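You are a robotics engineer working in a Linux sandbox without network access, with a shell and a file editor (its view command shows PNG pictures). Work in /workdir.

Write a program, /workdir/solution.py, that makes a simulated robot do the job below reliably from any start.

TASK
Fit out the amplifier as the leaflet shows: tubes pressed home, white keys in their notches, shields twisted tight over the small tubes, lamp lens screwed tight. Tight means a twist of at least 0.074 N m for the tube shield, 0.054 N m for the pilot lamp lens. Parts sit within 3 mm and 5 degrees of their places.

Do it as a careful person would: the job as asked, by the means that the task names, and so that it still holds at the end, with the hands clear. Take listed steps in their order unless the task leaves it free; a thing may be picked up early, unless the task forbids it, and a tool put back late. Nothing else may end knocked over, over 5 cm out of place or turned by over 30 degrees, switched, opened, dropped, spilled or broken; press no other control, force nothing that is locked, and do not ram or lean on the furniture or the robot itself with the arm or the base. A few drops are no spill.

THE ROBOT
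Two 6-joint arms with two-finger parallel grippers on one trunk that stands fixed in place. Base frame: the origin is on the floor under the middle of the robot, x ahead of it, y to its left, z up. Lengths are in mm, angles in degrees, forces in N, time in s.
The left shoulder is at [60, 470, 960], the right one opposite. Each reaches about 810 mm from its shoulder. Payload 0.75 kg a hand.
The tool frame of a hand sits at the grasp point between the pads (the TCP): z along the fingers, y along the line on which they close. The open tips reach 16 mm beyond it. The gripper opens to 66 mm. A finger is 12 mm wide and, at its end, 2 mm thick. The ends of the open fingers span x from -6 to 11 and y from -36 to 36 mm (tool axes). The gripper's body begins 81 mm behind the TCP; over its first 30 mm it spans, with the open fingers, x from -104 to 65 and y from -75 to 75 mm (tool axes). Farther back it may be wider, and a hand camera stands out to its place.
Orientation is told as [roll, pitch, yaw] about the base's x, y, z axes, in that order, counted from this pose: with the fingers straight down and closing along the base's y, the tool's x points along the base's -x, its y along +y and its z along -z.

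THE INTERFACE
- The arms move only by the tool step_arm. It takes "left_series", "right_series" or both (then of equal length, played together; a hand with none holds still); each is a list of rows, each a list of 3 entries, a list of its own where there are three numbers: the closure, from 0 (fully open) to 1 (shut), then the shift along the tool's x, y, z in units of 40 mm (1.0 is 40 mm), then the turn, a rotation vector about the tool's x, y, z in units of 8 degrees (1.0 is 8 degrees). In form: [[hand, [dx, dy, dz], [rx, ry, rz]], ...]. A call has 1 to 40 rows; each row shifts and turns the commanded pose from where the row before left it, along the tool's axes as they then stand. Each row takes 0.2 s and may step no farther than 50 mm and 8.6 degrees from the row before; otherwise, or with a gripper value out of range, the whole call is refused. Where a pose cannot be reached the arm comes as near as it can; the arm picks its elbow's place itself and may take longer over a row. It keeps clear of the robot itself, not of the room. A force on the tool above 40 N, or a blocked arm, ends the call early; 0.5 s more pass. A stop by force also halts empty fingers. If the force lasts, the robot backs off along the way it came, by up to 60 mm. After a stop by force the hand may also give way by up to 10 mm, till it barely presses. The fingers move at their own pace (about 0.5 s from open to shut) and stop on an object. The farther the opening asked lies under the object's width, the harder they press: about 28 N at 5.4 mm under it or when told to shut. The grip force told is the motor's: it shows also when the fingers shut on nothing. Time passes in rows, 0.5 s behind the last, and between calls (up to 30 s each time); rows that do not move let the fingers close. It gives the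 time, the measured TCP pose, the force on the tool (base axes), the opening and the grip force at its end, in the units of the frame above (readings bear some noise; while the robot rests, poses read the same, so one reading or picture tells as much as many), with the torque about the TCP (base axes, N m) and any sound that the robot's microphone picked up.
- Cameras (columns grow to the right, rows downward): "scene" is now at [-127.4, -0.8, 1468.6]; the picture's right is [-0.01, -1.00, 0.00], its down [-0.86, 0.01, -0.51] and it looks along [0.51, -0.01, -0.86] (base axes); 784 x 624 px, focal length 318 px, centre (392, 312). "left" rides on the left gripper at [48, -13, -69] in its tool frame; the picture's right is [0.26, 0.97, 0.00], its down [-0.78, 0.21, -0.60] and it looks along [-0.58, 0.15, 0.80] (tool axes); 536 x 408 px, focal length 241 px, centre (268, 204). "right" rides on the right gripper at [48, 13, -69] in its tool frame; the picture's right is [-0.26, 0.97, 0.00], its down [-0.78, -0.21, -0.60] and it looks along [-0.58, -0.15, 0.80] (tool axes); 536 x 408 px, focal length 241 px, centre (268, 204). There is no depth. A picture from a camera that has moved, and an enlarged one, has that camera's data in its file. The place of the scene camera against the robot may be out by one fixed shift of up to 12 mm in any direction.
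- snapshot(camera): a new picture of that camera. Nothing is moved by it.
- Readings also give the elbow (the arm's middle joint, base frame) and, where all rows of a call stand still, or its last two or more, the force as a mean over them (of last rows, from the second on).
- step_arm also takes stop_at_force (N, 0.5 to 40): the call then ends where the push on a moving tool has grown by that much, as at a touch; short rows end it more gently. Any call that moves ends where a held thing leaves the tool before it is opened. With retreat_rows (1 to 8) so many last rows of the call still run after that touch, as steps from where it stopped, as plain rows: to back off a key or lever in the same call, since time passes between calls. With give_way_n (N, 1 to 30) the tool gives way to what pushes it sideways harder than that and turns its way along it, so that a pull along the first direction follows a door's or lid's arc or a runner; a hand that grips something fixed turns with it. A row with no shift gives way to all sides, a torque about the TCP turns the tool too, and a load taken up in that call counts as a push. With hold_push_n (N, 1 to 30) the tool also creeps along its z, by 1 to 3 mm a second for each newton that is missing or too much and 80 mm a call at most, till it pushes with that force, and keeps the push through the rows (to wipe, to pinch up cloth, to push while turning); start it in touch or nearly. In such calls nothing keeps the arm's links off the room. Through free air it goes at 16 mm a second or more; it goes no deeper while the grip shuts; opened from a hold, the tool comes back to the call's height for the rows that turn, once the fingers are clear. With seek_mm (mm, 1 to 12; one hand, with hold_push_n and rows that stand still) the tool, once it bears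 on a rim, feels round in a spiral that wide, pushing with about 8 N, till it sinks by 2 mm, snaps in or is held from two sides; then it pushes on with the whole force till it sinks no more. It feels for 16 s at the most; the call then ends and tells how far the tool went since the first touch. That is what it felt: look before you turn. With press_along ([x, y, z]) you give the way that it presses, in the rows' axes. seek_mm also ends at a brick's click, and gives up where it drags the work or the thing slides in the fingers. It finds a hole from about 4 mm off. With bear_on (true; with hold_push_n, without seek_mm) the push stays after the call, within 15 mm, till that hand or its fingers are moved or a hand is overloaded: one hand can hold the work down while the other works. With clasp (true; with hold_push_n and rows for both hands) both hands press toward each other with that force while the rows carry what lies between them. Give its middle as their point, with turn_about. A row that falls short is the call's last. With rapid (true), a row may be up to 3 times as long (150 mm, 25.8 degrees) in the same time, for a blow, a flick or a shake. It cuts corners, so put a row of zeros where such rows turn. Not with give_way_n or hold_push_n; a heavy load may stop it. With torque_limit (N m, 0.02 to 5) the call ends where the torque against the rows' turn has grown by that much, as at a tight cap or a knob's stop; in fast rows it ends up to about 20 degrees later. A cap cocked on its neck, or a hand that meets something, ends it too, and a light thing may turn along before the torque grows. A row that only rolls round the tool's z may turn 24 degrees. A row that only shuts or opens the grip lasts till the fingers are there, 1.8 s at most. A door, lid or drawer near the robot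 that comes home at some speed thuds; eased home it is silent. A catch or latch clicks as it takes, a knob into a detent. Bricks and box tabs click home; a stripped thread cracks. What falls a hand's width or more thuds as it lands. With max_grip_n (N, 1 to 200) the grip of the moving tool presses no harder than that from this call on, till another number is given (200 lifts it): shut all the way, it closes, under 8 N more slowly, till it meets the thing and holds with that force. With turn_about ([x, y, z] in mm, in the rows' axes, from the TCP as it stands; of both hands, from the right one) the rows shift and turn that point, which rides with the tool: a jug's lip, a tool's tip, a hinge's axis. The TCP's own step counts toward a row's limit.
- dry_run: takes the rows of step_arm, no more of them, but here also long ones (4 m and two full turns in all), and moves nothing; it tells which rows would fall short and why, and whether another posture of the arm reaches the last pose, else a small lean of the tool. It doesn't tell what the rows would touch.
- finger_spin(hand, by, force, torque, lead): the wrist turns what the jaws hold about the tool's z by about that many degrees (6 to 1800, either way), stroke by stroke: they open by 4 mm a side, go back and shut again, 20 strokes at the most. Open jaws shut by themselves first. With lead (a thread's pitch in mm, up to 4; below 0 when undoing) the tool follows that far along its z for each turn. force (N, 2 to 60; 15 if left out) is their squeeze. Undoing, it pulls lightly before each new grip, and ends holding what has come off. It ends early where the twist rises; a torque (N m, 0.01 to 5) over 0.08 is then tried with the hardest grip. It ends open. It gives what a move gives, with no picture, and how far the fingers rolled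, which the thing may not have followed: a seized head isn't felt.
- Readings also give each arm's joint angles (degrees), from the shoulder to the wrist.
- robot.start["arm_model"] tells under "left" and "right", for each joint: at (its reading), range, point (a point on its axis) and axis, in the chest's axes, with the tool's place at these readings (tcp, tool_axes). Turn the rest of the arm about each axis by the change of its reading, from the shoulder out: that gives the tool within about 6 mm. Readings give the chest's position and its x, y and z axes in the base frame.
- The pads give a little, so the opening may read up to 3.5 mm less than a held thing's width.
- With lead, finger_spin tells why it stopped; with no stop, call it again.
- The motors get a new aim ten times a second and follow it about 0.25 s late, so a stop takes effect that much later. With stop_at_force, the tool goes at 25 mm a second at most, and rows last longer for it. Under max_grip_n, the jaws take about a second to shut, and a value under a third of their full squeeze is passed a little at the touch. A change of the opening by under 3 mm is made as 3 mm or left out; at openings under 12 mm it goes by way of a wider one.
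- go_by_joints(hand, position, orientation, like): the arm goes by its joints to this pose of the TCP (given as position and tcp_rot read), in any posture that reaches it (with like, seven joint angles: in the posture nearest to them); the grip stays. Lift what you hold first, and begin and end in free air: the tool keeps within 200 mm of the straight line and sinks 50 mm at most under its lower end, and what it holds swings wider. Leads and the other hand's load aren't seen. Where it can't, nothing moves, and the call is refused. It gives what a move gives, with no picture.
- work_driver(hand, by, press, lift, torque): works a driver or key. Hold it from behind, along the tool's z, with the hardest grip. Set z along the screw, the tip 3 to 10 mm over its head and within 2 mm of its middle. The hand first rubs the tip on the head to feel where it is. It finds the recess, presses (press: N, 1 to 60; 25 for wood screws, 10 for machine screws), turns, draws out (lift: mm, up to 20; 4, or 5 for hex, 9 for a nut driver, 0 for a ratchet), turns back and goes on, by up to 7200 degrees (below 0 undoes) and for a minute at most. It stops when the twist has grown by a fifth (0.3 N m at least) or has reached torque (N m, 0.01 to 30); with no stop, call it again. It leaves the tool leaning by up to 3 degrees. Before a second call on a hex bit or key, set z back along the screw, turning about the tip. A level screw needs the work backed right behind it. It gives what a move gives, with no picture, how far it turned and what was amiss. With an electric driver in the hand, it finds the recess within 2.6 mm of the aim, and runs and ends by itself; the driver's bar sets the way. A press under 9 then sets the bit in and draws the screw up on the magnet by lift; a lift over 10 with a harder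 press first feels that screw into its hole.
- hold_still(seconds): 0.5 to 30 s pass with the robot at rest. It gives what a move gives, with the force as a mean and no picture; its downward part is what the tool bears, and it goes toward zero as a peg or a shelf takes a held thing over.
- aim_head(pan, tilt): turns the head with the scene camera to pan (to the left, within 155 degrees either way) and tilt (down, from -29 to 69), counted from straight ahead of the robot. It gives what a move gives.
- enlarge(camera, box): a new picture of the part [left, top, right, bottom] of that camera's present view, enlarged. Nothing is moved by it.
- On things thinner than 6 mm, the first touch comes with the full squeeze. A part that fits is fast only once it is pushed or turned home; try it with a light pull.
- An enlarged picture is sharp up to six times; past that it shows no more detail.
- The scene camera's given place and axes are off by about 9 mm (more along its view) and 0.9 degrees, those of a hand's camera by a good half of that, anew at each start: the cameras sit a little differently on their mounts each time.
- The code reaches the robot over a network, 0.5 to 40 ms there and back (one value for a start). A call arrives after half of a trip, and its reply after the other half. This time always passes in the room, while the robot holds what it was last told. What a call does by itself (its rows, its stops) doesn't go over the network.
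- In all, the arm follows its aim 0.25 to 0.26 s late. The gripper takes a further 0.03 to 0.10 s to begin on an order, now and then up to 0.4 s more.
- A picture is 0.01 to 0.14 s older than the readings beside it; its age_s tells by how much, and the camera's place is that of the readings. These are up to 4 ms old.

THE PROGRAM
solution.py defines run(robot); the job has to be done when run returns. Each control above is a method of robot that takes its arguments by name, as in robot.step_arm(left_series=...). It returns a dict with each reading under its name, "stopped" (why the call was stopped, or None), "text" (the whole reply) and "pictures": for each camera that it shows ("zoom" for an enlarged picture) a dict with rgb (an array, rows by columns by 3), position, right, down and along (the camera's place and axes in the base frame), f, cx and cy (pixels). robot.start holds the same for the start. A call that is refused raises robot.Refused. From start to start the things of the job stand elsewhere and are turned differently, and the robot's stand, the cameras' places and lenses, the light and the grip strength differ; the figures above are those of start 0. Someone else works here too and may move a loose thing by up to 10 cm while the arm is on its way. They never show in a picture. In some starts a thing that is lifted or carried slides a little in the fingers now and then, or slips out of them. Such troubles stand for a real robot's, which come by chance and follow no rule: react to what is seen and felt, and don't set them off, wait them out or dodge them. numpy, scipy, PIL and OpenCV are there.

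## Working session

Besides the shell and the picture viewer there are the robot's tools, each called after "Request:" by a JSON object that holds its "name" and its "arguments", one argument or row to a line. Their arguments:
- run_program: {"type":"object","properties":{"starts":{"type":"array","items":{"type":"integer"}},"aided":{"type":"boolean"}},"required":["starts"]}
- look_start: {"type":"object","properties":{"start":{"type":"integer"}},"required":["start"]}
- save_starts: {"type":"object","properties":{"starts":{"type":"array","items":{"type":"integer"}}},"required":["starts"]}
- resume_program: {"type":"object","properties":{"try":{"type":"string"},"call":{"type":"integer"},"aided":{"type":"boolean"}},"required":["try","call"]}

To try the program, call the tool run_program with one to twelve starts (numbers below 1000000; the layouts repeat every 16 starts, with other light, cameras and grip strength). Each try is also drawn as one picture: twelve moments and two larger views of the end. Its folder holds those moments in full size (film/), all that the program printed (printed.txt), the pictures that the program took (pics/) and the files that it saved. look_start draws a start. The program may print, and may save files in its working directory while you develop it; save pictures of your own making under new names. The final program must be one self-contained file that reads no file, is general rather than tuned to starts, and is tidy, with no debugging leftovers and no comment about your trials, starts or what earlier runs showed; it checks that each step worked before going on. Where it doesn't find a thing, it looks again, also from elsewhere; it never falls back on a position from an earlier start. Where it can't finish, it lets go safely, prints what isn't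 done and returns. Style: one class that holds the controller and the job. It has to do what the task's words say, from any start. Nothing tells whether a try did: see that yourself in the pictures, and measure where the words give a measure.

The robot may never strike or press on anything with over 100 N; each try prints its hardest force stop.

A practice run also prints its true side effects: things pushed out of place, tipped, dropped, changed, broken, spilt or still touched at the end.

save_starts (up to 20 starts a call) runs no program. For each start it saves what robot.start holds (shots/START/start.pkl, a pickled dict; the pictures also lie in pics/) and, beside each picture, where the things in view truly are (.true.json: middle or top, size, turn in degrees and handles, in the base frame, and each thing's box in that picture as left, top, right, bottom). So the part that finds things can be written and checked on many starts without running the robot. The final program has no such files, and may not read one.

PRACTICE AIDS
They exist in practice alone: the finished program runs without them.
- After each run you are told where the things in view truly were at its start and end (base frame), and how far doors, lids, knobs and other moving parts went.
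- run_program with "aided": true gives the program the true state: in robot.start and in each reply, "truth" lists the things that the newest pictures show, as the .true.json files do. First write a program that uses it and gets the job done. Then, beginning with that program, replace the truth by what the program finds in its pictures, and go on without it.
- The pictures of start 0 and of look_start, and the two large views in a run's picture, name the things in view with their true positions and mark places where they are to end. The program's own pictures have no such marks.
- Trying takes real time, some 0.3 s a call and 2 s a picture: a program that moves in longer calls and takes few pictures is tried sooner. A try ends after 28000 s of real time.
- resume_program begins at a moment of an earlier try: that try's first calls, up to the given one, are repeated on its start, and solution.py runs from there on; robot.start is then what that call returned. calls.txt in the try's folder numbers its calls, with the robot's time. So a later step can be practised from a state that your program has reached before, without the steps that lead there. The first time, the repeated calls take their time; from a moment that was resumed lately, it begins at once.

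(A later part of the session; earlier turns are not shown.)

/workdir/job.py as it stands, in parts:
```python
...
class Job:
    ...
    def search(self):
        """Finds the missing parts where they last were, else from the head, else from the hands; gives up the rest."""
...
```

```bash
cd /workdir && sed -n 381,760p job.py
```

```text
                break
            best = max(guesses, key=lambda g: merit(view, g.kind.rough, g.T))
            if not self.inspect(middle(best.kind, best.T)):
                blanks.append(middle(best.kind, best.T))

    def search(self):
        """Finds the missing parts where they last were, else from the head, else from the hands; gives up the rest."""
        hints, blanks = self.hints[::-1], []
        self.hints = []
        for place in 2 * hints:
            if self.missing() and not any(place is blank for blank in blanks) and not self.inspect(place):
                blanks.append(place)
        table = grid(np.arange(240, self.amplifier.T[0, 3] + 110, 3), np.arange(-660, 660, 3))
        deck = apply(self.amplifier.T, grid(np.arange(-78, 80, 3), np.arange(-159, 160, 3), [0]))[:, :2]
        if self.missing():
            self.comb(self.survey(), table, TABLE, 24, blanks)
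        targets = [*grid((320, 470, 620), range(-540, 541, 180), [TABLE]), *apply(self.amplifier.T, grid([-20], (-80, 80), [0])),
                   *(slab.T[:3, 3] + offset for slab in self.slabs for offset in grid((-70, 70), (-80, 80), [0]))]
        while self.missing() and targets:
            home = hints[0] if hints else self.slabs[not self.missing(TUBES)].T[:3, 3]
            target = targets.pop(np.argmin(np.linalg.norm(targets - home, axis=1)))
            floor = self.floor(target)
            view = self.close_view(np.r_[target[:2], floor], zoom=1, distance=130)
            if view is not None:
                self.comb(view, deck if floor > TABLE else table[np.abs(table - target[:2]).max(1) < 125], floor, 6, blanks)
        self.lost += self.missing()

    def follow_part(self, arm, part, spread):
        """Checks from the hand that the part is still there, and corrects its place."""
        centre = middle(part.kind, part.T)
        view = self.look(arm, centre, 1.5, part)
        found = fit([view], part.kind, part.T, steps(part.T, (spread, spread, 0.5), 0.7), centre, (0, 1, 2, 3))
        if found.count > 60:
            if found.match < 0.2:
                if part in self.loose:
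                    self.forget(part)
                raise Trouble(f"the {part.kind.name} is no longer where it was")
            part.T = found.T

    def see_hold(self, arm, view):
        """Measures how the part sits in the fingers: about as before, unless it has clearly slid."""
        H, part, T = self.hand(arm), arm.part, self.held(arm)
        fits = []
        for size in (0.45, 4, 4):
            spread = np.zeros((6, 5))
            spread[:3, :3], spread[3:, 3], spread[3:, 4] = H[:3, :3] * [size, 0.4, size], H[:3, 1] * size, np.cross(H[:3, 1], T[:3, 2])
            fits.append(fit([view], part.kind, T, spread, H[:3, 3]).T)
        merits = [merit(view, part.kind, P) for P in fits]
        T = fits[np.argmax([max(merits[0] + 10, 1.3 * merits[0]), *merits[1:]])]
        if part.key_seen:
            keyed = fit([view], KEY, T, steps(T, 0.2, 0, 3), levels=(1, 2, 3, 3), samples=48).T
            T = keyed if merit(view, KEY, keyed) > 14 else T
        arm.grasp = inv(T) @ H

    def align(self, arm, target):
        """Measures the part in the hand, and the hand over the amplifier, in one picture."""
        view = self.look(arm, target, 1.2, arm.part)
        self.see_hold(arm, view)
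        view.blocked = placed(self.hand(arm), finger_solids(self.width(arm))) + placed(self.held(arm), arm.part.kind.solids)
        view.blocked += [solid for part in self.fitted() for solid in placed(part.T, part.kind.solids)]
        self.take_bearings(arm, view)

    def height_on_seat(self, step):
        """Looks how far the step's part stands above its seat; gives it up if it is not there."""
        part = step.part
        view = self.close_view(middle(part.kind, part.T), but=part, zoom=1.3)
        if view is None:
            raise Trouble(f"the {step.name} is out of the cameras' reach")
        arm = view.arm
        fingers = placed(self.hand(arm), finger_solids(66))
        view.blocked = fingers + [solid for other in self.fitted() for solid in placed(other.T, other.kind.solids)]
        self.take_bearings(arm, view)
        view.blocked = fingers + [solid for other in self.fitted() if other is not part and other.kind.top > 50 for solid in placed(other.T, other.kind.solids)]
        found = max((fit([view], part.kind, raised(part.T, z), steps(part.T, (0.5, 0.5, 2), 1)) for z in (0, 4, 8)), key=lambda f: f.score)
        if found.match < 0.2:
            self.take_back(step)
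            self.forget(part)
            raise Trouble(f"the {step.name} is not on its seat")
        return gap(part.T, found.T)[2]

    # ------------------------------------------------------------ handling

    def approach(self, arm, part, grasp, above):
        """Brings the hand over a loose part, watching it on the way; tells the hand's pose for that grasp."""
        self.hover(arm, part.T @ grasp)
        self.follow_part(arm, part, 3)
        self.glide(arm, raised(part.T @ grasp, above))
        self.follow_part(arm, part, 1.5)
        return part.T @ grasp

    def take(self, part, move):
        arm = move.arm
        self.set_fingers(arm, opening(part.kind, move.slack, move.grasp))
        self.descend(arm, self.approach(arm, part, move.grasp, 24))
        self.set_fingers(arm, 0)
        if not -6 < self.width(arm) - opening(part.kind, 0, move.grasp) < 4:
            self.forget(part)
            raise Trouble(f"the fingers missed the {part.kind.name}")
        grasp = inv(part.T) @ self.hand(arm)
        across = apply(inv(grasp), [0, 0, move.grasp[2, 3]])[1]
        arm.part, arm.grasp = part, grasp @ shift(0, across, 0)
        self.rise(arm)

    def free_spot(self, part):
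        """A place on the table before the amplifier, in reach of both arms, where a part can be set down."""
        spots = grid(min(self.amplifier.T[0, 3] - 190, 370) + np.array([0, -40]), (0, 60, -60))
        others = [middle(other.kind, other.T)[:2] for other in self.loose if other is not part]
        return max(spots, key=lambda spot: min([110, *(np.linalg.norm(spot - other) for other in others)]))

    def set_down(self, arm, goal):
        part = arm.part
        self.hover(arm, goal @ arm.grasp)
        self.see_hold(arm, self.look(arm, but=part))
        T = goal @ arm.grasp
        self.glide(arm, raised(T, 8))
        self.lower(arm, raised(T, -1.5))
        self.release(arm, 14)
        self.forget(part)
        self.rise(arm)

    def drag(self, part, move):
        arm = move.arm
        self.set_fingers(arm, CRADLE * part.kind.radius)
        T = self.approach(arm, part, inv(part.T) @ move.start, 14)
        self.settle(arm, raised(T, 8), 1.0)
        self.follow(arm, raised(T, np.array([5, 2, 0, -1])), push=6)
        ways = np.linspace(0 * move.way, move.way, int(np.linalg.norm(move.way) / 4) + 2)[1:]
        self.follow(arm, shift(*ways.T) @ raised(T, -1), push=9)
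        part.T = shift(*move.way) @ part.T
        self.forget(part)
        self.rise(arm)

    def slide(self, move):
        """Slides the holder, with the shut fingertips in one of its holes."""
        arm, holder = move.arm, self.slabs[0]
        self.set_fingers(arm, 0)
        T = self.approach(arm, holder, inv(holder.T) @ move.start, 24)
        self.descend(arm, T)
        for part in [part for part in self.loose if distance(holder, outline(part)) < 25]:
            self.forget(part)
        self.glide(arm, shift(*move.way) @ T, 3, free=False)
        self.rise(arm)
        self.survey()
        self.holder_slid += gap(holder.T, self.slabs[0].T)

    def height(self, arm, step):
        return gap(self.seat(step), self.held(arm))[2]

    def press(self, arm, step):
        """Pushes the gripped tube harder and harder until it snaps home."""
        for push in (15, 22, 29):
            if not step.fast:
                self.follow(arm, [raised(self.hand(arm), -1)], push=push)
        self.glide(arm, self.hand(arm), free=False)

    def enter_tube(self, arm, step, T, attempt):
        """Lowers the pins into the socket; a key that lands beside its notch is turned to and fro."""
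        self.glide(arm, T, 3, free=False)
        self.follow(arm, [raised(self.hand(arm), -1)], push=8)
        if attempt and not step.fast and self.height(arm, step) > step.kind.entry - 3.5:
            self.seek(arm)
        seat, angles = self.seat(step), (0, 4, -4, 8, -8, 13, -13)
        for first, last in zip(angles, angles[1:]) if step.kind.keyed else ():
            if not step.fast and 2.2 < self.height(arm, step) < 7.5:
                turns = seat @ turn(2, np.linspace(first, last, abs(last - first) // 2 + 1)[1:]) @ inv(seat)
                self.follow(arm, raised(turns @ T, self.height(arm, step) - 1), push=6)
        if not step.fast and (self.height(arm, step) > 2.2 or angle_between(self.held(arm)[:3, 2], UP) > 3):
            return False
        self.press(arm, step)
        return True

    def enter_shield(self, arm, step, T, attempt):
        """Lowers the shield over its tube, and lets it fall the last bit."""
        self.glide(arm, raised(T, 11), 4, free=False, stop_at_force=20)
        return self.height(arm, step) < 17

    def enter_lens(self, arm, step, T, attempt):
        self.glide(arm, raised(T, 8), 3, free=False)
        self.seek(arm)
        return self.height(arm, step) < 5

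    def jog(self, arm, T):
        """Nudges a shield from side to side between loose fingers, so that it drops over its socket."""
        self.set_fingers(arm, opening(SHIELD, 3.5))
        for side in (0, 3, -3, 3.5, -3.5, 0):
            self.glide(arm, raised(T, 4) @ shift(0, side, 0), 3, free=False)

    def insert(self, arm, step, goal):
        """Puts the held part on the step's seat; the goal is its pose in the amplifier's frame."""
        part, entry = arm.part, step.kind.entry
        enter = {SHIELD: self.enter_shield, LENS: self.enter_lens}.get(step.kind, self.enter_tube)

        def over(height):
            return raised(self.amplifier.T @ goal @ arm.grasp, height)

        for attempt in range(3):
            self.hover(arm, over(max(entry - 40, 0)))
            self.align(arm, self.seat(step)[:3, 3])
            self.glide(arm, over(entry + 7))
            self.align(arm, self.seat(step)[:3, 3])
            self.settle(arm, over(entry + 3), 0.7, inv(arm.grasp)[:3, 3])
            if enter(arm, step, over(0), attempt):
                break
            self.rise(arm, 40)
        else:
            raise Trouble(f"the {step.name} does not go onto its seat")
        self.loose.remove(part)
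        step.part, arm.part, part.T = part, None, self.amplifier.T @ goal
        if step.kind is SHIELD:
            self.jog(arm, over(0))
        self.set_fingers(arm, opening(step.kind, 9))
        self.rise(arm)

    def take_back(self, step):
        self.loose.append(step.part)
        step.part, step.fast = None, False

    def advance(self, step):
        """Makes the best next move toward getting a part onto the step's seat."""
        self.search()
        options = []
        for part in self.loose:
            if part.kind is step.kind:
                maps = terrain(self.things(part))
                options.append((plan_transfer(self.arms, maps, part, self.seat(step), self.free_spot(part), self.variety), part, maps))
        if not options:
            raise Trouble(f"no {step.kind.name} is in sight")
        move, part, maps = min(options, key=lambda option: option[0].cost)
        awkward = move.first if np.isfinite(move.cost) else np.inf
        if not upright(part.T) and awkward > 10:
            slide = plan_slide(self.arms, self.things(part), part, self.holder_slid, self.variety)
            drag = plan_drag(self.arms, maps, part, self.variety)
            if min(slide.cost, drag.cost) < awkward:
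                return self.slide(slide) if slide.cost < drag.cost else self.drag(part, drag)
        if not np.isfinite(move.cost):
            self.forget(part)
            raise Trouble(f"there is no way to grasp the {step.kind.name}")
        self.take(part, move)
        if move.final:
            self.insert(move.arm, step, inv(self.amplifier.T) @ move.goal)
        else:
            self.set_down(move.arm, move.goal)

    def surround(self, arm, kind, T):
        """Brings the open fingers round a part on its seat."""
        self.set_fingers(arm, opening(kind, 10))
        self.hover(arm, T)
        self.glide(arm, raised(T, 24))
        self.descend(arm, T)

    def tighten(self, step, arm, stroke):
        """Twists stroke by stroke until the torque limit has ended several in a row, each with a fresh grip."""
        part, stops = step.part, 0
        for _ in range(int((step.kind.thread + 180) / (5 * len(stroke) - 10)) + 5):
            self.set_fingers(arm, 0, 28)
            if abs(self.width(arm) - opening(step.kind, -1)) > 4:
                raise Trouble(f"the fingers missed the {step.name}")
            start = self.hand(arm)
            stopped = self.follow(arm, stroke[1:], free=False, torque_limit=TWIST)
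            part.turned -= gap(start, self.hand(arm))[5]
            stops = stops + 1 if "torque" in str(stopped) else 0
            self.set_fingers(arm, opening(step.kind, 10))
            if stops >= (2 if part.turned > 0.95 * step.kind.thread else 4):
                step.fast = True
                return
            if stopped:
                self.rise(arm)
                self.surround(arm, step.kind, stroke[0])
            else:
                self.follow(arm, stroke[::-1], free=False)
                self.settle(arm, stroke[0], 1.8)
        raise Trouble(f"the {step.name} does not get tight")

    def fasten(self, step):
        """Makes the part on the step's seat fast: a tube is pressed home, a shield or the lens twisted tight."""
        height = self.height_on_seat(step)
        if height > (5.5 if step.kind is LENS else 12 if step.kind is SHIELD else 3):
            step.part.T = raised(step.part.T, height)
            self.take_back(step)
            raise Trouble(f"the {step.name} does not sit on its seat")
        move = plan_twist(self.arms, terrain(self.things(step.part)), step.part, self.variety)
        if not np.isfinite(move.cost):
            raise Trouble(f"there is no way to grasp the {step.name}")
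        arm, stroke = move.arm, raised(move.stroke, 1.5 * (step.kind is LENS))
        self.surround(arm, step.kind, stroke[0])
        if step.kind in TUBES:
            self.set_fingers(arm, 0)
            self.press(arm, step)
        elif height > 4 and step.kind is SHIELD:
            self.jog(arm, stroke[0])
        else:
            self.tighten(step, arm, stroke)
        self.set_fingers(arm, opening(step.kind, 10))
        self.rise(arm)

    # ------------------------------------------------------------ the whole job

    def recover(self):
        """Frees the hands: a held part is set down on the table."""
        for arm in self.arms:
            if arm.aim is not None and not arm.parked:
                if not arm.part:
                    self.set_fingers(arm, self.width(arm) + 8)
                if self.hand(arm)[2, 3] < TABLE + 170:
                    self.rise(arm)
                if arm.part:
                    self.set_down(arm, plan_rest(arm, terrain(self.things(arm.part)), self.free_spot(arm.part)))

    def attempt(self, move, *arguments):
        """Makes a move; after trouble it gets the robot ready for another one. Tells whether the move worked."""
        for worked in (True, False, False, False):
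            try:
                move(*arguments) if worked else self.recover()
                return worked
            except (Trouble, self.robot.Refused) as trouble:
                print("Trouble:", trouble)
        return False

    def prepare(self):
        self.survey()
        for arm in self.arms:
            if len(arm.sights) < 4:
                self.calibrate(arm)

    def ready(self, step):
        """A step needs a part, and a shield waits for its tube."""
        if step.kind in self.lost and not step.part and all(part.kind is not step.kind for part in self.loose):
            return False
        return all(other.fast for other in self.steps if other.kind in TUBES and other is not step and other.place[:2] == step.place[:2])

    def work(self, step):
        setbacks = 0
        for moves in range(14):
            if (step.part and step.fast) or not self.ready(step) or setbacks > 5:
                break
            self.variety = 3 * setbacks + max(moves - 4, 0)
            if not self.attempt(self.fasten if step.part else self.advance, step):
                setbacks += 1
                self.attempt(self.survey)

    def review(self, step):
        if self.height_on_seat(step) > 2.5:
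            step.fast = False

    def run(self):
        if any(self.attempt(self.prepare) for _ in range(3)):
            for _ in range(3):
                self.lost = []
                for step in self.steps:
                    self.work(step)
                for step in self.steps:
                    if step.part and step.kind is not SMALL:
                        self.attempt(self.review, step)
                if all(step.part and step.fast for step in self.steps):
                    break
        for arm in self.arms:
            self.attempt(self.park, arm)
        undone = [step.name for step in self.steps if not (step.part and step.fast)]
        print("Not done: " + ", ".join(undone) if undone else "The amplifier is fitted out.")


def run(robot):
    Job(robot).run()
```

```bash
cd /workdir && cat hooks.py stub.py lg.sh ed.py m.py tin.py py
```

```text
"""Development harness: logging, pictures with overlays, state for resumes."""
import sys; sys.path.insert(0,'/workdir')
import pickle, time, os, io
import job, geo, parts, plan
from job import *
np.set_printoptions(precision=1,suppress=True,linewidth=220)
KINDS={k.name:k for k in (POWER,RECTIFIER,SMALL,SHIELD,LENS,HOLDER,BOARD,AMPLIFIER)}
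class P(pickle.Pickler):
    def persistent_id(s,o): return o.name if isinstance(o,Bag) and KINDS.get(getattr(o,'name',None)) is o else None
class U(pickle.Unpickler):
    def persistent_load(s,n): return KINDS[n]
def dump(o,f):
    with open(f,'wb') as h: P(h).dump(o)
def load(f): return U(open(f,'rb')).load()
def overlay(v,model,T,im=None,col=(0,255,0)):
    if im is None: im=(255*(np.asarray(v.rgb)[...,::-1]/255.)**.75).astype(np.uint8).copy()
    for u in pixels(v,apply(T,visible_marks(v,model,T)[0][:,:3])): cv2.circle(im,(int(round(u[0])),int(round(u[1]))),1,col,-1)
    return im
def raw(v): return dict(rgb=np.asarray(v.rgb),f=v.f,cx=v.centre[0]+.5,cy=v.centre[1]+.5,eye=v.eye,blocked=v.blocked)
def cooked(d): return make_view(d,d['eye'],d['blocked'])
class Abort(Exception): pass
class Dev(Job):
    n=0; k=0; verbose=1
    def say(s,*a): print(f'[{s.n}]',*a,flush=True)
    limit=2200; troubles=0; most=8
    def call(s,name,**kw):
        if s.n>s.limit or s.troubles>s.most: raise Abort()
        try: r=super().call(name,**kw)
        except s.robot.Refused as e: s.say('REFUSED',name,str(e)[:200]); raise
        finally: s.n+=1
        if r.get('stopped'): s.say('  stop:',name,str(r['stopped'])[:110])
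        if r.get('heard'): s.say('  heard:',r['heard'])
        return r
    def keep(s,tag=''):
        dump({k:v for k,v in vars(s).items() if k not in("robot","now","him") and not callable(v)},f'state_{s.n}.pkl'); s.say('STATE',tag)
    def restore(s,f): vars(s).update(load(f))
    def shot(s,tag,im): s.k+=1; cv2.imwrite(f'o{s.n:04d}_{tag}.jpg',im)
    def force(s,arm): return f"F{np.array(s.now[arm.side+'_wrist_force'])} M{s.now[arm.side+'_wrist_torque']} w{s.width(arm)} g{s.now[arm.side+'_gripper_force']}"
    def attempt(s,move,*a):
        s.keep(f'{move.__name__} {getattr(a[0],"name","") if a else ""} t={s.now["t"]:.0f} cpu={time.process_time():.0f}'); return super().attempt(move,*a)
    def recover(s): s.troubles+=1; s.say('recover'); s.goal=None; super().recover()
    def survey(s):
        v=super().survey(); s.say('survey amp',s.amplifier.T[:2,3],round(heading(s.amplifier.T[:3,0]),1),[b.T[:2,3].round() for b in s.slabs]); s.shot('survey',np.asarray(v.rgb)[...,::-1]); return v
    def move_amplifier(s,T): s.say('AMP MOVED',gap(s.amplifier.T,T)); super().move_amplifier(T)
    def height_on_seat(s,step):
        part=step.part; h=None
        try: h=super().height_on_seat(step); return h
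        finally:
            f=max(FITS[-3:],key=lambda f:f.score); s.say('height',step.name,h and round(h,1),f'm{f.match:.2f}/{f.count:.0f}',s.truth(part.kind,f.T)); s.shot('height',overlay(f.views[0],part.kind,f.T))
    def tighten(s,step,arm,stroke):
        s.say('tighten',step.name,arm.side,5*len(stroke)-5,f'tilt{angle_between(stroke[0,:3,2],-UP):.0f}'); s.twisting=stroke[0]
        try: super().tighten(step,arm,stroke)
        finally: s.twisting=None; s.say('  turned',round(step.part.turned),step.fast)
    twisting=None
    def seek(s,arm): t=s.now['t']; super().seek(arm); s.say('  seek',round(s.now['t']-t),s.goal is not None and gap(s.goal,s.held(arm)))
    def learn(s,arm,view,q):
        T=true_pose(arm.side,q,arm.error); n=len(FITS); seen=super().learn(arm,view,q); f=FITS[n]
        if s.verbose>1 or seen is None or arm.part: s.say('  learn',arm.side,f'm{f.match:.2f} n{f.count:.0f}',None if seen is None else gap(T,seen))
        if arm.part: s.shot('align',overlay(view,AMPLIFIER,f.T,s.him,(255,255,0)))
        return seen
    def see_hold(s,arm,view):
        G=arm.grasp; H=s.hand(arm); n=len(FITS); super().see_hold(arm,view)
        s.say('  hold',' '.join(f'{(f.match-.15)*f.count:.0f}' for f in FITS[n:]),gap(np.eye(4),G@inv(arm.grasp)),s.truth(arm.part.kind,H@inv(arm.grasp)))
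        s.him=overlay(view,arm.part.kind,H@inv(arm.grasp)); dump((raw(view),arm.part.kind,H,G),f'hold_{s.n}.pkl')
        if arm.part.key_seen: overlay(view,KEY,H@inv(arm.grasp),s.him,(0,0,255))
        s.shot('hold',s.him)
    def follow_part(s,arm,part,spread):
        T=part.T; n=len(FITS)
        try: super().follow_part(arm,part,spread)
        finally:
            f=FITS[n]; s.say('  follow',f'm{f.match:.2f}/{f.count:.0f}',middle(part.kind,f.T)-middle(part.kind,T),s.truth(part.kind,f.T)); s.shot('follow',overlay(f.views[0],part.kind,f.T))
    def inspect(s,place):
        LAST[:]=[],None; ok=super().inspect(place); views,found=LAST; part=s.loose[-1] if ok else None
        if not views: s.say('inspect',place.round(),'no views'); return ok
        dump(([dict(raw(v),rgb=cv2.imencode('.png',np.asarray(v.rgb))[1]) for v in views],place,s.slabs),f'inspect_{s.n}.pkl')
        s.say('inspect',place.round(),len(views),*((found.kind.name,f'm{found.merit:.0f} l{found.lead:.0f}',middle(found.kind,found.T).round(),f'tilt{angle_between(found.T[:3,2],UP):.0f}') if found else ()),'' if part else 'REJECT',*(['key',round(heading(-part.T[:3,0])),part.key_seen] if part and part.kind.keyed and upright(part.T) else []),s.truth(part.kind,part.T) if part else '')
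        ims=[overlay(v,found.kind,found.T) if found else np.asarray(v.rgb)[...,::-1] for v in views]
        if part and part.key_seen: [overlay(v,KEY,part.T,im,(0,0,255)) for v,im in zip(views,ims)]
        s.shot('inspect',np.hstack([cv2.resize(im,(536,408)) for im in ims])); LAST[:]=[],None
        return ok
    def slide(s,m):
        b=s.holder_slid.copy(); s.say('slide',m.arm.side,f'cost {m.cost:.0f}',m.way); super().slide(m); s.say('slid',s.holder_slid-b)
    def take(s,part,m):
        s.say('take',part.kind.name,m.arm.side,f'cost {m.first:.0f}/{m.cost:.0f} {"END " if abs(m.grasp[2,1])>.7 else ""}depth{abs((inv(m.grasp)@[0,0,m.grasp[2,3],1])[2]):.0f} beta{angle_between(m.grasp[:3,2],-UP):.0f} cam{"^" if m.grasp[2,0]>0 else "v"} slack{m.slack} ->', 'seat' if m.final else 'stand' if upright(m.goal) else 'lie')
        super().take(part,m); s.say('  took',s.force(m.arm),gap(m.grasp,m.arm.grasp))
    def drag(s,part,m):
        s.say('drag',part.kind.name,m.arm.side,f'cost {m.cost:.0f}',m.way,'from',middle(part.kind,part.T)); super().drag(part,m)
    def insert(s,arm,step,goal):
        s.goal=s.amplifier.T@goal; super().insert(arm,step,goal); s.goal=None
    goal=None
    def send(s,arm,aims,**kw): s.aims=aims; return super().send(arm,aims,**kw)
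    def truth(s,kind,T):
        ts=[t for t in s.now.get('truth') or [] if kind.name.split()[0] in t['name'] and 'board' not in t['name']]; c=[t for t in s.now.get('truth') or [] if 'chassis' in t['name']]
        if c: s.M=s.amplifier.T@inv(shift(*c[0]['centre'][:2],TABLE+DECK)@turn(2,c[0]['yaw']+90)@shift(6,0,0)); s.dyaw=heading(s.M[:3,0])
        if not ts or s.M is None: return ''
        t=min(ts,key=lambda t:np.linalg.norm(apply(s.M,t['centre'])-middle(kind,T)))
        return f"| true-est {apply(s.M,t['centre'])-middle(kind,T)} tilt {t['tilt']}/{angle_between(T[:3,2],UP):.0f}"+(f" key{wrapped(t['yaw']+90+s.dyaw-heading(T[:3,0])):.0f}" if getattr(kind,'keyed',0) and upright(T) else '')
    M=None
    def follow(s,arm,poses,push=0,**kw):
        q0=s.joints(arm); L=arm.leads.copy(); r=super().follow(arm,poses,push,**kw); q=s.joints(arm)
        tg=[true_joints(arm.side,inv(arm.drift)@T,arm.error) for T in poses[-2:]]
        with open('moves.pkl','ab') as h: pickle.dump(dict(n=s.n,side=arm.side,q0=q0,tg=tg,q=q,L=L,aims=s.aims,push=push,free=kw.get('free',True),stop=r,held=bool(arm.part),miss=gap(poses[-1],s.hand(arm)),F=s.now[arm.side+'_wrist_force'],M=s.now[arm.side+'_wrist_torque']),h)
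        if s.goal is not None and arm.part and gap(s.goal,s.hand(arm)@inv(arm.grasp))[2]<20 and not kw.get('free',not push): s.verbose and s.say(f'   p{push}',gap(s.goal,s.hand(arm)@inv(arm.grasp)),s.force(arm))
        if s.twisting is not None and 'torque_limit' in kw: s.say('   stroke',gap(poses[0],true_pose(arm.side,q0,arm.error))[:3],round(gap(true_pose(arm.side,q0,arm.error),s.hand(arm))[5]),s.force(arm))
        return r
FITS=[]; LAST=[None,None]
_fit=geo.fit
def fit(views,*a,**k):
    f=_fit(views,*a,**k); f.views=views; FITS.append(f)
    for g in FITS[-16:-9]: g.views=None
    return f
job.fit=fit
_identify=parts.identify
def identify(views,*a):
    r=_identify(views,*a); LAST[:]=views,r; return r
job.identify=identify
def moves(f):
    out=[]
    with open(f,'rb') as h:
        while True:
            try: out.append(pickle.load(h))
            except EOFError: return out
def brief(r): return ' / '.join(l for l in r['text'].split('\n') if not any(k in l for k in('left_','right_','chest','head pan','joint','truth')))[:500]
def true_of(j,kind,T):
    j.call('snapshot',camera='scene'); return j.truth(kind,T)
def resume(robot,f):
    j=Dev(robot); j.restore('/workdir/runs/'+f); return j
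def end(): print('.'+' '*1500+'.')
def guarded(j,f):
    import traceback
    try: f()
    except Abort: j.say('ABORT')
    except Exception: j.say('CRASH',traceback.format_exc()[-900:])
    j.say('END t',j.now['t'],'cpu',round(time.process_time()),'troubles',j.troubles,[s.name for s in j.steps if not(s.part and s.fast)]); end()
import sys; sys.path.insert(0,'/workdir')
from hooks import *
def run(robot):
    j=Dev(robot); guarded(j,j.run)
#!/bin/bash
# usage: lg.sh run from to  (brief log) ; V=1 for all lines, I=1 to keep good inspections
f=runs/$1/printed.txt
if [ -z "$V" ]; then flt='STATE\|  follow\|  hold\|  learn\|  took\|\]    p\|  stroke\|survey amp\|recover\|torque grew\|heard: snap\|^$\|^ \|^\. \|\] height'; else flt='STATE\|^$\|torque grew\|^\. '; fi
if [ -z "$I$V" ]; then flt="$flt"'\|inspect .* 2 [a-z ]* m\([5-9][0-9]\|1[0-9][0-9]\) '; fi
grep -v "$flt" $f | awk -v a=${2:-0} -v b=${3:-99999} '{ if (match($0,/^\[[0-9]+\]/)) n=substr($0,2,RLENGTH-2)+0; if (n>=a && n<=b) print }' | sed 's/| true-est/|/; s/  */ /g; s/\[ /[/g; s/\. / /g; s/\.\]/]/g; s/slack14 //; s/ linf//; s/camv //; s/ tube / /' | cut -c1-${W:-120}
def sub(f,*pairs):
    s=open(f).read()
    for a,b in zip(pairs[::2],pairs[1::2]):
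        assert s.count(a)==1,(f,s.count(a),a[:80])
        s=s.replace(a,b)
    open(f,'w').write(s)
def block(f,start,end,new):
    s=open(f).read(); assert s.count(start)==1,(s.count(start),start)
    i=s.index(start); j=s.index(end,i+1) if end else len(s)
    open(f,'w').write(s[:i]+new+s[j:])
import sys,cv2,glob,numpy as np
# usage: m.py cols width patterns...
cols,w=int(sys.argv[1]),int(sys.argv[2]); fs=[f for p in sys.argv[3:] for f in sorted(glob.glob(p))]
ims=[]
for f in fs:
    im=cv2.imread(f); im=cv2.resize(im,(w,int(im.shape[0]*w/im.shape[1])),interpolation=cv2.INTER_AREA); cv2.putText(im,f.split('/')[-1][:14],(3,14),0,.45,(0,255,255),1); ims.append(im)
h=max(i.shape[0] for i in ims); ims=[np.pad(i,((0,h-i.shape[0]),(0,0),(0,0))) for i in ims]; ims+=[ims[0]*0]*(-len(ims)%cols)
cv2.imwrite('/workdir/tmp/m.png',np.vstack([np.hstack(ims[i:i+cols]) for i in range(0,len(ims),cols)]))
from data import *
def get(f):
    vs,place,slabs=load(f); return [unpack(v) for v in vs],place,slabs
if __name__=='__main__':
    views,place,slabs=get('runs/041_start16/inspect_574.pkl')
    for v in views:
        u=pixels(v,np.array([329,-1,765.])+16*unit((v.eye[:3,3]-[329,-1,765])*[1,1,0])+[0,8,0]).astype(int); c=cv2.blur(v.rgb,(5,5))[u[1],u[0]]; r,g,b=np.log(c+6.); print(c,r-g,g-b,v.tones[:,u[1],u[0]])
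    views,place,slabs=get('runs/041_start16/inspect_227.pkl')
    area = place[:2] + grid(*[np.arange(-45, 46, 3)] * 2)
    ims=[]
    for v in views:
        for g in guess_parts(v,LENS,area,slabs,TABLE,2,True):
            T=fit(views,LENS,g.T,steps(g.T,(2,2,3),4),middle(LENS,g.T),(0,1,2,3),120,3).T
            print(middle(LENS,g.T),g.T[:3,2].round(2),[round(merit(w,LENS.rough,g.T,1)) for w in views],'->',middle(LENS,T),T[:3,2].round(2),[round(merit(w,LENS.rough,T)) for w in views],[round(merit(w,LENS,T)) for w in views])
    best=max((fit(views,LENS,T,steps(T,(2,2,1),8),middle(LENS,T)) for T in shift(582,-314,749.3)@lying(LENS,np.arange(0,360,30))),key=lambda f:f.score); T=best.T
    print(middle(LENS,T),T[:3,2].round(2),[round(merit(w,LENS.rough,T)) for w in views],[round(merit(w,LENS,T)) for w in views])
    for v in views: ims+=[crop(v,middle(LENS,T),22,260),crop(v,middle(LENS,T),22,260,overlay(v,LENS,T)),crop(v,middle(LENS,T),22,260,np.dstack([(v.tones[k].clip(0)*255).astype(np.uint8) for k in (GLOSS,RED,AMBER)]))]
    sheet(ims,6)
#!/bin/bash
OMP_NUM_THREADS=1 OPENBLAS_NUM_THREADS=1 PYTHONPATH=/workdir:$PYTHONPATH exec python "$@"
```

```bash
cd /workdir && V=1 W=190 ./lg.sh 042_start23 440 565 | head -90; ls runs/042_start23 | head -30
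```

```text
[440] took F[6.2 -3.8 0.5] M[0.07, 0.18, 0.02] w27.6 g23.8 [0.9 0.3 -1.3 0 0.1 -0 ]
[445] hold 95 102 101 [-1.4 -0 0 -0.2 1.4 0 ] | [1.7 -0.7 1.8] tilt 91/90
[461] inspect [372 -0 754] 2 rectifier m105 l200 [372 -1 753] tilt93 | [1.4 -1.3 1.7] tilt 92/93
[461] take rectifier right cost 3/16 depth7 beta50 -> stand
[471] follow m0.46/276 [-0.7 0.2 0.3] | [2.1 -1.5 1.4] tilt 92/93
[473] follow m0.49/267 [0 0.6 0.5] | [2.1 -2.1 0.9] tilt 92/93
[480] took F[0.2 0.3 -0.8] M[0.01, 0.0, -0.1] w27.2 g24.1 [0.2 -0 -1.1 -0.2 0 0.3]
[487] hold 81 80 81 [-1.6 -0.5 -0.9 -0.2 0.4 -0 ] | [-2 2 2.2] tilt 2/1 key-101
[514] inspect [370 1 777] 3 rectifier m100 [369 2 778] tilt0 key 95 True | [-0.2 1.8 0.1] tilt 0/0 key4
[514] take rectifier right cost 0/1 depth2 beta30 -> seat
[523] follow m0.56/122 [0.5 -1.1 0 ] | [-0.8 2.9 0.1] tilt 0/0 key4
[525] follow m0.49/239 [-0.4 0.3 -0.6] | [-0.4 2.7 0.6] tilt 0/0 key4
[533] took F[-1.5 -3.5 -1.7] M[0.14, 0.0, 0.09] w27.6 g24.4 [-0.3 -0.8 -1.1 -0.1 0.1 -0.5]
[540] hold 52 53 64 24 [-0.2 0.2 -0.6 0.3 1 4.5] | [-3 -0.6 1.1] tilt 1/1 key-1
[540] learn right m0.69 n323 [-0.2 0 -0.1 -0.2 -0.1 -0.1]
[542] hold 50 53 51 15 [-0.2 1.6 -0.3 0.9 0.9 4 ] | [-2.8 -1.4 1.5] tilt 1/1 key-5
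[542] learn right m0.64 n226 [-0.2 0.2 0.1 -0 -0.1 -0.1]
[549] p0 [0.7 1.5 8.9 0.5 -0.3 0 ] F[-1.6 0 1.9] M[0.01, 0.13, 0.01] w27.6 g23.4
[550] p8 [-0.4 1.5 3.6 0.3 0 0.4] F[4.5 3.1 10.9] M[-0.04, 0.17, 0.02] w27.4 g24.3
[551] p6 [-0.7 2 3.8 0.1 0 4.2] F[-6.6 -2.2 6.9] M[-0.02, -0.11, -0.1] w27.4 g23.9
[552] p6 [-1.4 0.3 4.3 -0.1 -0.1 -3.7] F[10.4 4.8 2.8] M[0.05, 0.0, 0.07] w27.2 g24.0
[553] p6 [-1.8 0.7 4.2 0.1 0.1 8 ] F[-6.2 -2.5 5.3] M[0.04, -0.12, -0.1] w27.2 g24.3
[554] p6 [-2 -0.4 4.5 -0.2 0 -7.8] F[7.9 3 3.2] M[-0.09, 0.22, 0.1] w27.2 g24.2
[555] p6 [-1.4 -0.6 -0.1 -0.5 0.5 13 ] F[-7.5 -2.6 3.6] M[0.01, -0.21, -0.09] w27.2 g23.7
[556] heard: snap
[556] p15 [1 0.3 -2.2 -0.6 -0.3 13.2] F[14.2 7.8 17 ] M[-0.04, 0.34, 0.29] w27.4 g23.8
[557] p0 [0.5 0.3 -1.8 -0.7 -0.2 13.3] F[-4.8 -1.2 -5.4] M[0.15, 0.16, -0.02] w27.4 g23.5
[559] take small left cost 0/0 depth1 beta20 -> seat
calls.txt
film
film.png
hold_242.pkl
hold_244.pkl
hold_279.pkl
hold_321.pkl
hold_323.pkl
hold_445.pkl
hold_487.pkl
hold_540.pkl
hold_542.pkl
hold_576.pkl
hold_578.pkl
hold_662.pkl
hold_664.pkl
hold_697.pkl
hold_699.pkl
hold_732.pkl
hold_734.pkl
hold_818.pkl
hold_820.pkl
hold_907.pkl
hold_909.pkl
hold_978.pkl
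hold_980.pkl
inspect_105.pkl
inspect_121.pkl
inspect_133.pkl
inspect_147.pkl
```

```bash
cd /workdir && cat > tkey3.py <<'E'
import re,sys,glob
for run in sys.argv[1:]:
  for d in sorted(glob.glob(f'runs/{run}*')):
    L=open(d+'/printed.txt').read().split('\n'); cur=None
    for l in L:
        if '] take ' in l: cur=None
        if re.search(r'take (power|rect).*-> seat',l): cur=[l.split()[0]+l.split()[2][:3]+' '+l.split()[3 if 'rect' in l else 4][0]+' '+re.search(r'beta\d+',l)[0]]; print(); print(d[5:],cur[0],end=' ')
        if cur:
            if ' follow ' in l and 'key' in l and len(cur)==1: cur.append(1); print('pre',re.search(r'key(-?\d+)',l)[1],end=' ')
            if ' hold ' in l and 'key' in l: print('h',re.search(r'key(-?\d+)',l)[1],end=' ')
            m=re.search(r' p(\d+) \[(.*?)\]',l)
            if m:
                v=list(map(float,m[2].split())); print(f'p{m[1]}:{v[2]:.1f}/{v[5]:.0f}',end=' ')
            if 'snap' in l: print('SNAP',end=' ')
    print(); print('    final',[re.search(r'key(-?\d+)',l)[1] for l in L if '] height' in l and 'key' in l][-3:],end='')
E
./py tkey3.py 041 042
```

```text
041_start16 [405]pow l beta40 pre -0 h 0 h 1 p0:0.5/0 SNAP p8:-0.8/0 p0:-0.8/0 
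041_start16 [435]pow l beta60 pre -1 h -0 h 0 p0:2.0/0 p8:1.2/0 p15:1.0/0 SNAP p22:-0.0/0 p0:0.1/-0 
    final []
041_start17 [229]pow l beta50 pre -0 h 0 h 1 p0:1.3/0 p8:0.7/0 SNAP p15:-0.3/0 p0:0.2/-0 
    final []
041_start18 [223]pow l beta30 pre 0 h -0 h 1 p0:0.6/0 p8:0.4/0 SNAP p15:-0.8/0 p0:-0.4/-0 
041_start18 [255]pow l beta50 pre -0 h -1 h -2 p0:1.7/0 p8:1.3/-0 p15:1.0/-0 SNAP p22:-0.1/-0 p0:0.4/-0 
041_start18 [291]rec l beta60 pre 0 h -1 h -0 p0:5.1/0 p8:4.9/-0 SNAP p6:0.3/4 p0:0.5/4 
    final []
041_start19 [238]pow l beta30 pre -0 h 1 h 1 p0:4.0/-0 SNAP p8:-0.5/-0 p0:-0.2/-0 
041_start19 [266]pow l beta50 pre 1 h -1 h -0 p0:2.8/0 p8:1.0/1 SNAP p15:0.0/0 p0:0.1/0 
041_start19 [407]rec r beta40 pre 0 h -0 h -1 p0:0.7/0 p8:0.3/0 SNAP p15:-0.6/0 p0:-0.5/0 
    final []
041_start20 [208]pow l beta40 pre 2 h -1 h 1 p0:0.7/-0 SNAP p8:-0.8/-0 p0:-0.6/-0 
041_start20 [236]pow l beta50 pre -2 h -1 h -0 p0:1.1/0 SNAP p8:-0.3/-0 p0:-0.1/-0 
041_start20 [265]rec l beta60 pre 0 h 0 h -0 p0:1.3/0 p8:0.7/-0 SNAP p15:-0.6/-0 p0:-0.3/0 
    final []
041_start21 [223]pow l beta30 pre 1 h 1 h 1 p0:0.9/-0 p8:-0.5/-0 SNAP p15:-1.6/-0 p0:-0.6/-0 
041_start21 [254]pow l beta50 pre 2 h -2 h -1 p0:1.2/-0 p8:0.2/0 p15:-0.2/-0 SNAP p22:-1.4/0 p0:-0.1/0 
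041_start21 [289]rec l beta60 pre -0 h -0 h 1 p0:1.8/-0 p8:0.7/-0 SNAP p15:-0.8/-0 p0:0.2/-0 
    final ['0', '-1', '1']
041_start22 [219]pow l beta50 pre 0 h -0 h -0 p0:4.1/0 p8:-1.0/0 SNAP p15:-1.8/0 p0:-1.3/0 
041_start22 [317]pow r beta40 pre 2 h 0 h -0 p0:1.4/-0 SNAP p8:-0.1/-0 p0:0.2/-0 
041_start22 [467]rec r beta30 pre 3 h 10 h 10 p0:8.9/0 p8:8.6/0 h 10 h 9 p0:12.4/0 p8:17.3/0 p6:8.2/4 h 3 h 3 p0:10.9/0 p8:10.9/0 SNAP p15:-6.2/1 p0:-5.7/1 
    final []
041_start23 [228]pow l beta50 pre 0 h 0 h -1 p0:1.3/0 p8:0.4/0 SNAP p15:-0.3/0 p0:0.1/0 
041_start23 [315]pow r beta40 pre -1 h 1 h -0 p0:2.4/0 p8:1.0/0 p15:0.7/0 SNAP p22:-0.1/0 p0:0.4/-0 
    final []
042_start16 [228]pow l beta40 pre -0 h -0 h 0 p0:1.1/0 SNAP p8:-0.2/0 p0:-0.2/0 
042_start16 [257]pow l beta60 pre -0 h -0 h -0 p0:1.8/-0 p8:1.3/-0 p15:1.1/-0 SNAP p22:0.0/-0 p0:0.0/-0 
042_start16 [330]rec r beta30 pre 1 h -0 h 0 p0:5.0/-0 p8:1.4/0 SNAP p15:0.3/0 p0:0.5/0 
    final ['0', '0', '0']
042_start17 [229]pow l beta50 pre 0 h -0 h -1 p0:1.7/-0 SNAP p8:-0.2/-1 p0:0.1/-1 
042_start17 [304]pow r beta30 pre -13 h -13 h 0 p0:1.2/-0 SNAP p8:-0.1/0 p0:-0.1/0 
042_start17 [593]rec r beta20 pre -2 h -1 h 1 p0:1.9/-0 p8:1.2/-0 SNAP p15:0.2/-0 p0:0.5/-0 
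    final ['-1', '-0', '-0']
042_start18 [231]pow l beta30 pre 0 h 0 h 1 p0:2.4/-0 p8:0.6/-0 SNAP p15:-0.3/-0 p0:-0.0/-0 
042_start18 [261]pow l beta50 pre 1 h -1 h -1 p0:2.7/0 p8:0.6/0 p15:0.4/0 SNAP p22:-0.5/0 p0:-0.1/0 
042_start18 [296]rec l beta60 pre 0 h -1 h 0 p0:1.8/0 p8:0.9/-0 SNAP p15:-0.0/-0 p0:0.2/-0 
042_start18 [969]pow l beta30 pre 1 h 1 h -1 p0:1.0/-0 p8:0.4/-0 SNAP p15:-0.6/-0 p0:-0.3/-0 
    final ['-0', '-0', '-0']
042_start19 [240]pow l beta30 pre 0 h 0 h 1 p0:0.9/-0 SNAP p8:-0.6/-0 p0:-0.5/-0 
042_start19 [273]pow l beta50 pre 0 h -1 h -2 p0:1.3/-0 p8:0.6/-1 SNAP p15:-0.3/-1 p0:0.3/-1 
042_start19 [360]rec r beta50 pre -1 h -1 h -1 p0:1.2/-0 p8:0.8/0 SNAP p15:-0.3/0 p0:-0.1/0 
    final ['1', '-1', '-1']
042_start20 [216]pow l beta40 pre 1 h -0 h -1 p0:5.9/0 p8:4.3/0 SNAP p6:-0.3/3 p0:-0.2/3 
042_start20 [247]pow l beta50 pre -0 h -0 h -1 p0:2.0/0 p8:1.1/0 SNAP p15:0.2/-0 p0:0.5/-0 
042_start20 [279]rec l beta60 pre 1 h 0 h 1 p0:1.4/0 p8:0.8/0 SNAP p15:-0.5/0 p0:-0.2/0 
    final ['-0', '-0', '0']
042_start22 [215]pow l beta50 pre -2 h -1 h -2 p0:-0.5/0 SNAP p8:-2.1/0 p0:-1.7/0 
042_start22 [300]pow r beta40 pre 1 h 0 h -0 p0:1.3/0 SNAP p8:0.1/0 p0:0.4/0 
042_start22 [446]rec r beta30 pre 1 h -0 h -0 p0:4.2/0 p8:3.5/0 p6:-0.1/4 SNAP p15:-1.5/4 p0:-1.2/5 
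    final ['-2', '-0', '3']
042_start23 [220]pow l beta50 pre 1 h 0 h -0 p0:1.3/0 p8:-0.3/0 SNAP p15:-0.8/-0 p0:-0.4/-0 
042_start23 [295]pow r beta40 pre 1 h 0 h 0 p0:1.3/0 p8:0.8/0 SNAP p15:0.0/0 p0:0.0/-0 
042_start23 [514]rec r beta30 pre 4 h -1 h -5 p0:8.9/0 p8:3.6/0 p6:3.8/4 p6:4.3/-4 p6:4.2/8 p6:4.5/-8 p6:-0.1/13 SNAP p15:-2.2/13 p0:-1.8/13 
    final ['-0', '1', '5']
042_start29 [325]pow l beta40 pre 1 h -1 h -0 p0:3.0/-0 p8:-0.6/-0 p15:-1.0/-0 SNAP p22:-1.8/0 p0:-1.5/0 
042_start29 [520]pow r beta50 pre 0 h -1 h -1 p0:1.4/0 p8:1.2/0 p15:1.1/0 SNAP p22:0.1/0 p0:0.2/0 
042_start29 [553]rec l beta60 pre 0 h -1 h -0 p0:1.3/0 p8:1.1/0 p15:0.8/0 SNAP p22:-0.5/0 p0:0.1/0 
    final ['0', '-1', '0']
```

```bash
cd /workdir && ./py m.py 3 536 'runs/042_start23/o054[02]_*.jpg' 'runs/042_start22/o047*_align.jpg' && ls runs/042_start22/o04[5-9]*; V=1 W=190 ./lg.sh 042_start22 440 490
```

```text
runs/042_start22/o0454_follow.jpg
runs/042_start22/o0456_follow.jpg
runs/042_start22/o0468_align.jpg
runs/042_start22/o0468_hold.jpg
runs/042_start22/o0470_align.jpg
runs/042_start22/o0470_hold.jpg
runs/042_start22/o0493_follow.jpg
runs/042_start22/o0495_follow.jpg
[446] inspect [372 -0 780] 2 rectifier m106 [372 0 778] tilt0 key -166 True | [-1 0.8 0.4] tilt 0/0 key1
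[446] take rectifier right cost 0/1 depth2 beta30 -> seat
[454] follow m0.55/172 [1 0.8 0 ] | [-2 -0 0.4] tilt 0/0 key1
[456] follow m0.54/244 [0.2 0 -0.2] | [-2.2 -0.1 0.6] tilt 0/0 key1
[463] took F[2.8 1.7 0.3] M[-0.04, 0.12, 0.02] w27.3 g25.9 [-0.2 -0.6 -1.7 -0.3 0.2 -0.1]
[468] hold 55 58 58 17 [0.9 0.3 -0.3 0.1 -1.2 0.1] | [-2.4 -0.1 0.5] tilt 2/2 key-0
[468] learn right m0.70 n351 [-0.3 -0.1 -0.5 -0 -0 0 ]
[470] hold 59 60 60 11 [0.5 0.8 -0.8 -0 -0 -0 ] | [-3.1 -0.9 2.2] tilt 1/0 key-0
[470] learn right m0.67 n270 [0 0.2 0.1 -0.1 0 0.1]
[477] p0 [0.7 0.4 4.2 0.1 -0.2 0.1] F[-5.9 -1.6 -2.3] M[0.18, -0.22, -0.1] w27.3 g26.1
[478] p8 [0.8 0.5 3.5 0.1 -0.3 0.2] F[-0.2 0.6 12.3] M[-0.16, -0.02, 0.05] w27.3 g25.8
[479] p6 [0.1 -0.2 -0.1 -0.4 0 4.2] F[-7.5 -2.8 5.1] M[0.05, -0.27, -0.07] w27.3 g25.5
[480] heard: snap
[480] p15 [1.1 0.2 -1.5 -0.4 -0.3 4.5] F[3.3 2.4 19.3] M[-0.19, 0.04, 0.05] w27.3 g26.0
[481] p0 [1 0.7 -1.2 -0.5 -0.4 4.7] F[6.7 2.3 2.9] M[-0.24, 0.23, 0.07] w27.0 g26.1
[483] slide left cost 14 [11 19.1 0 ]
```

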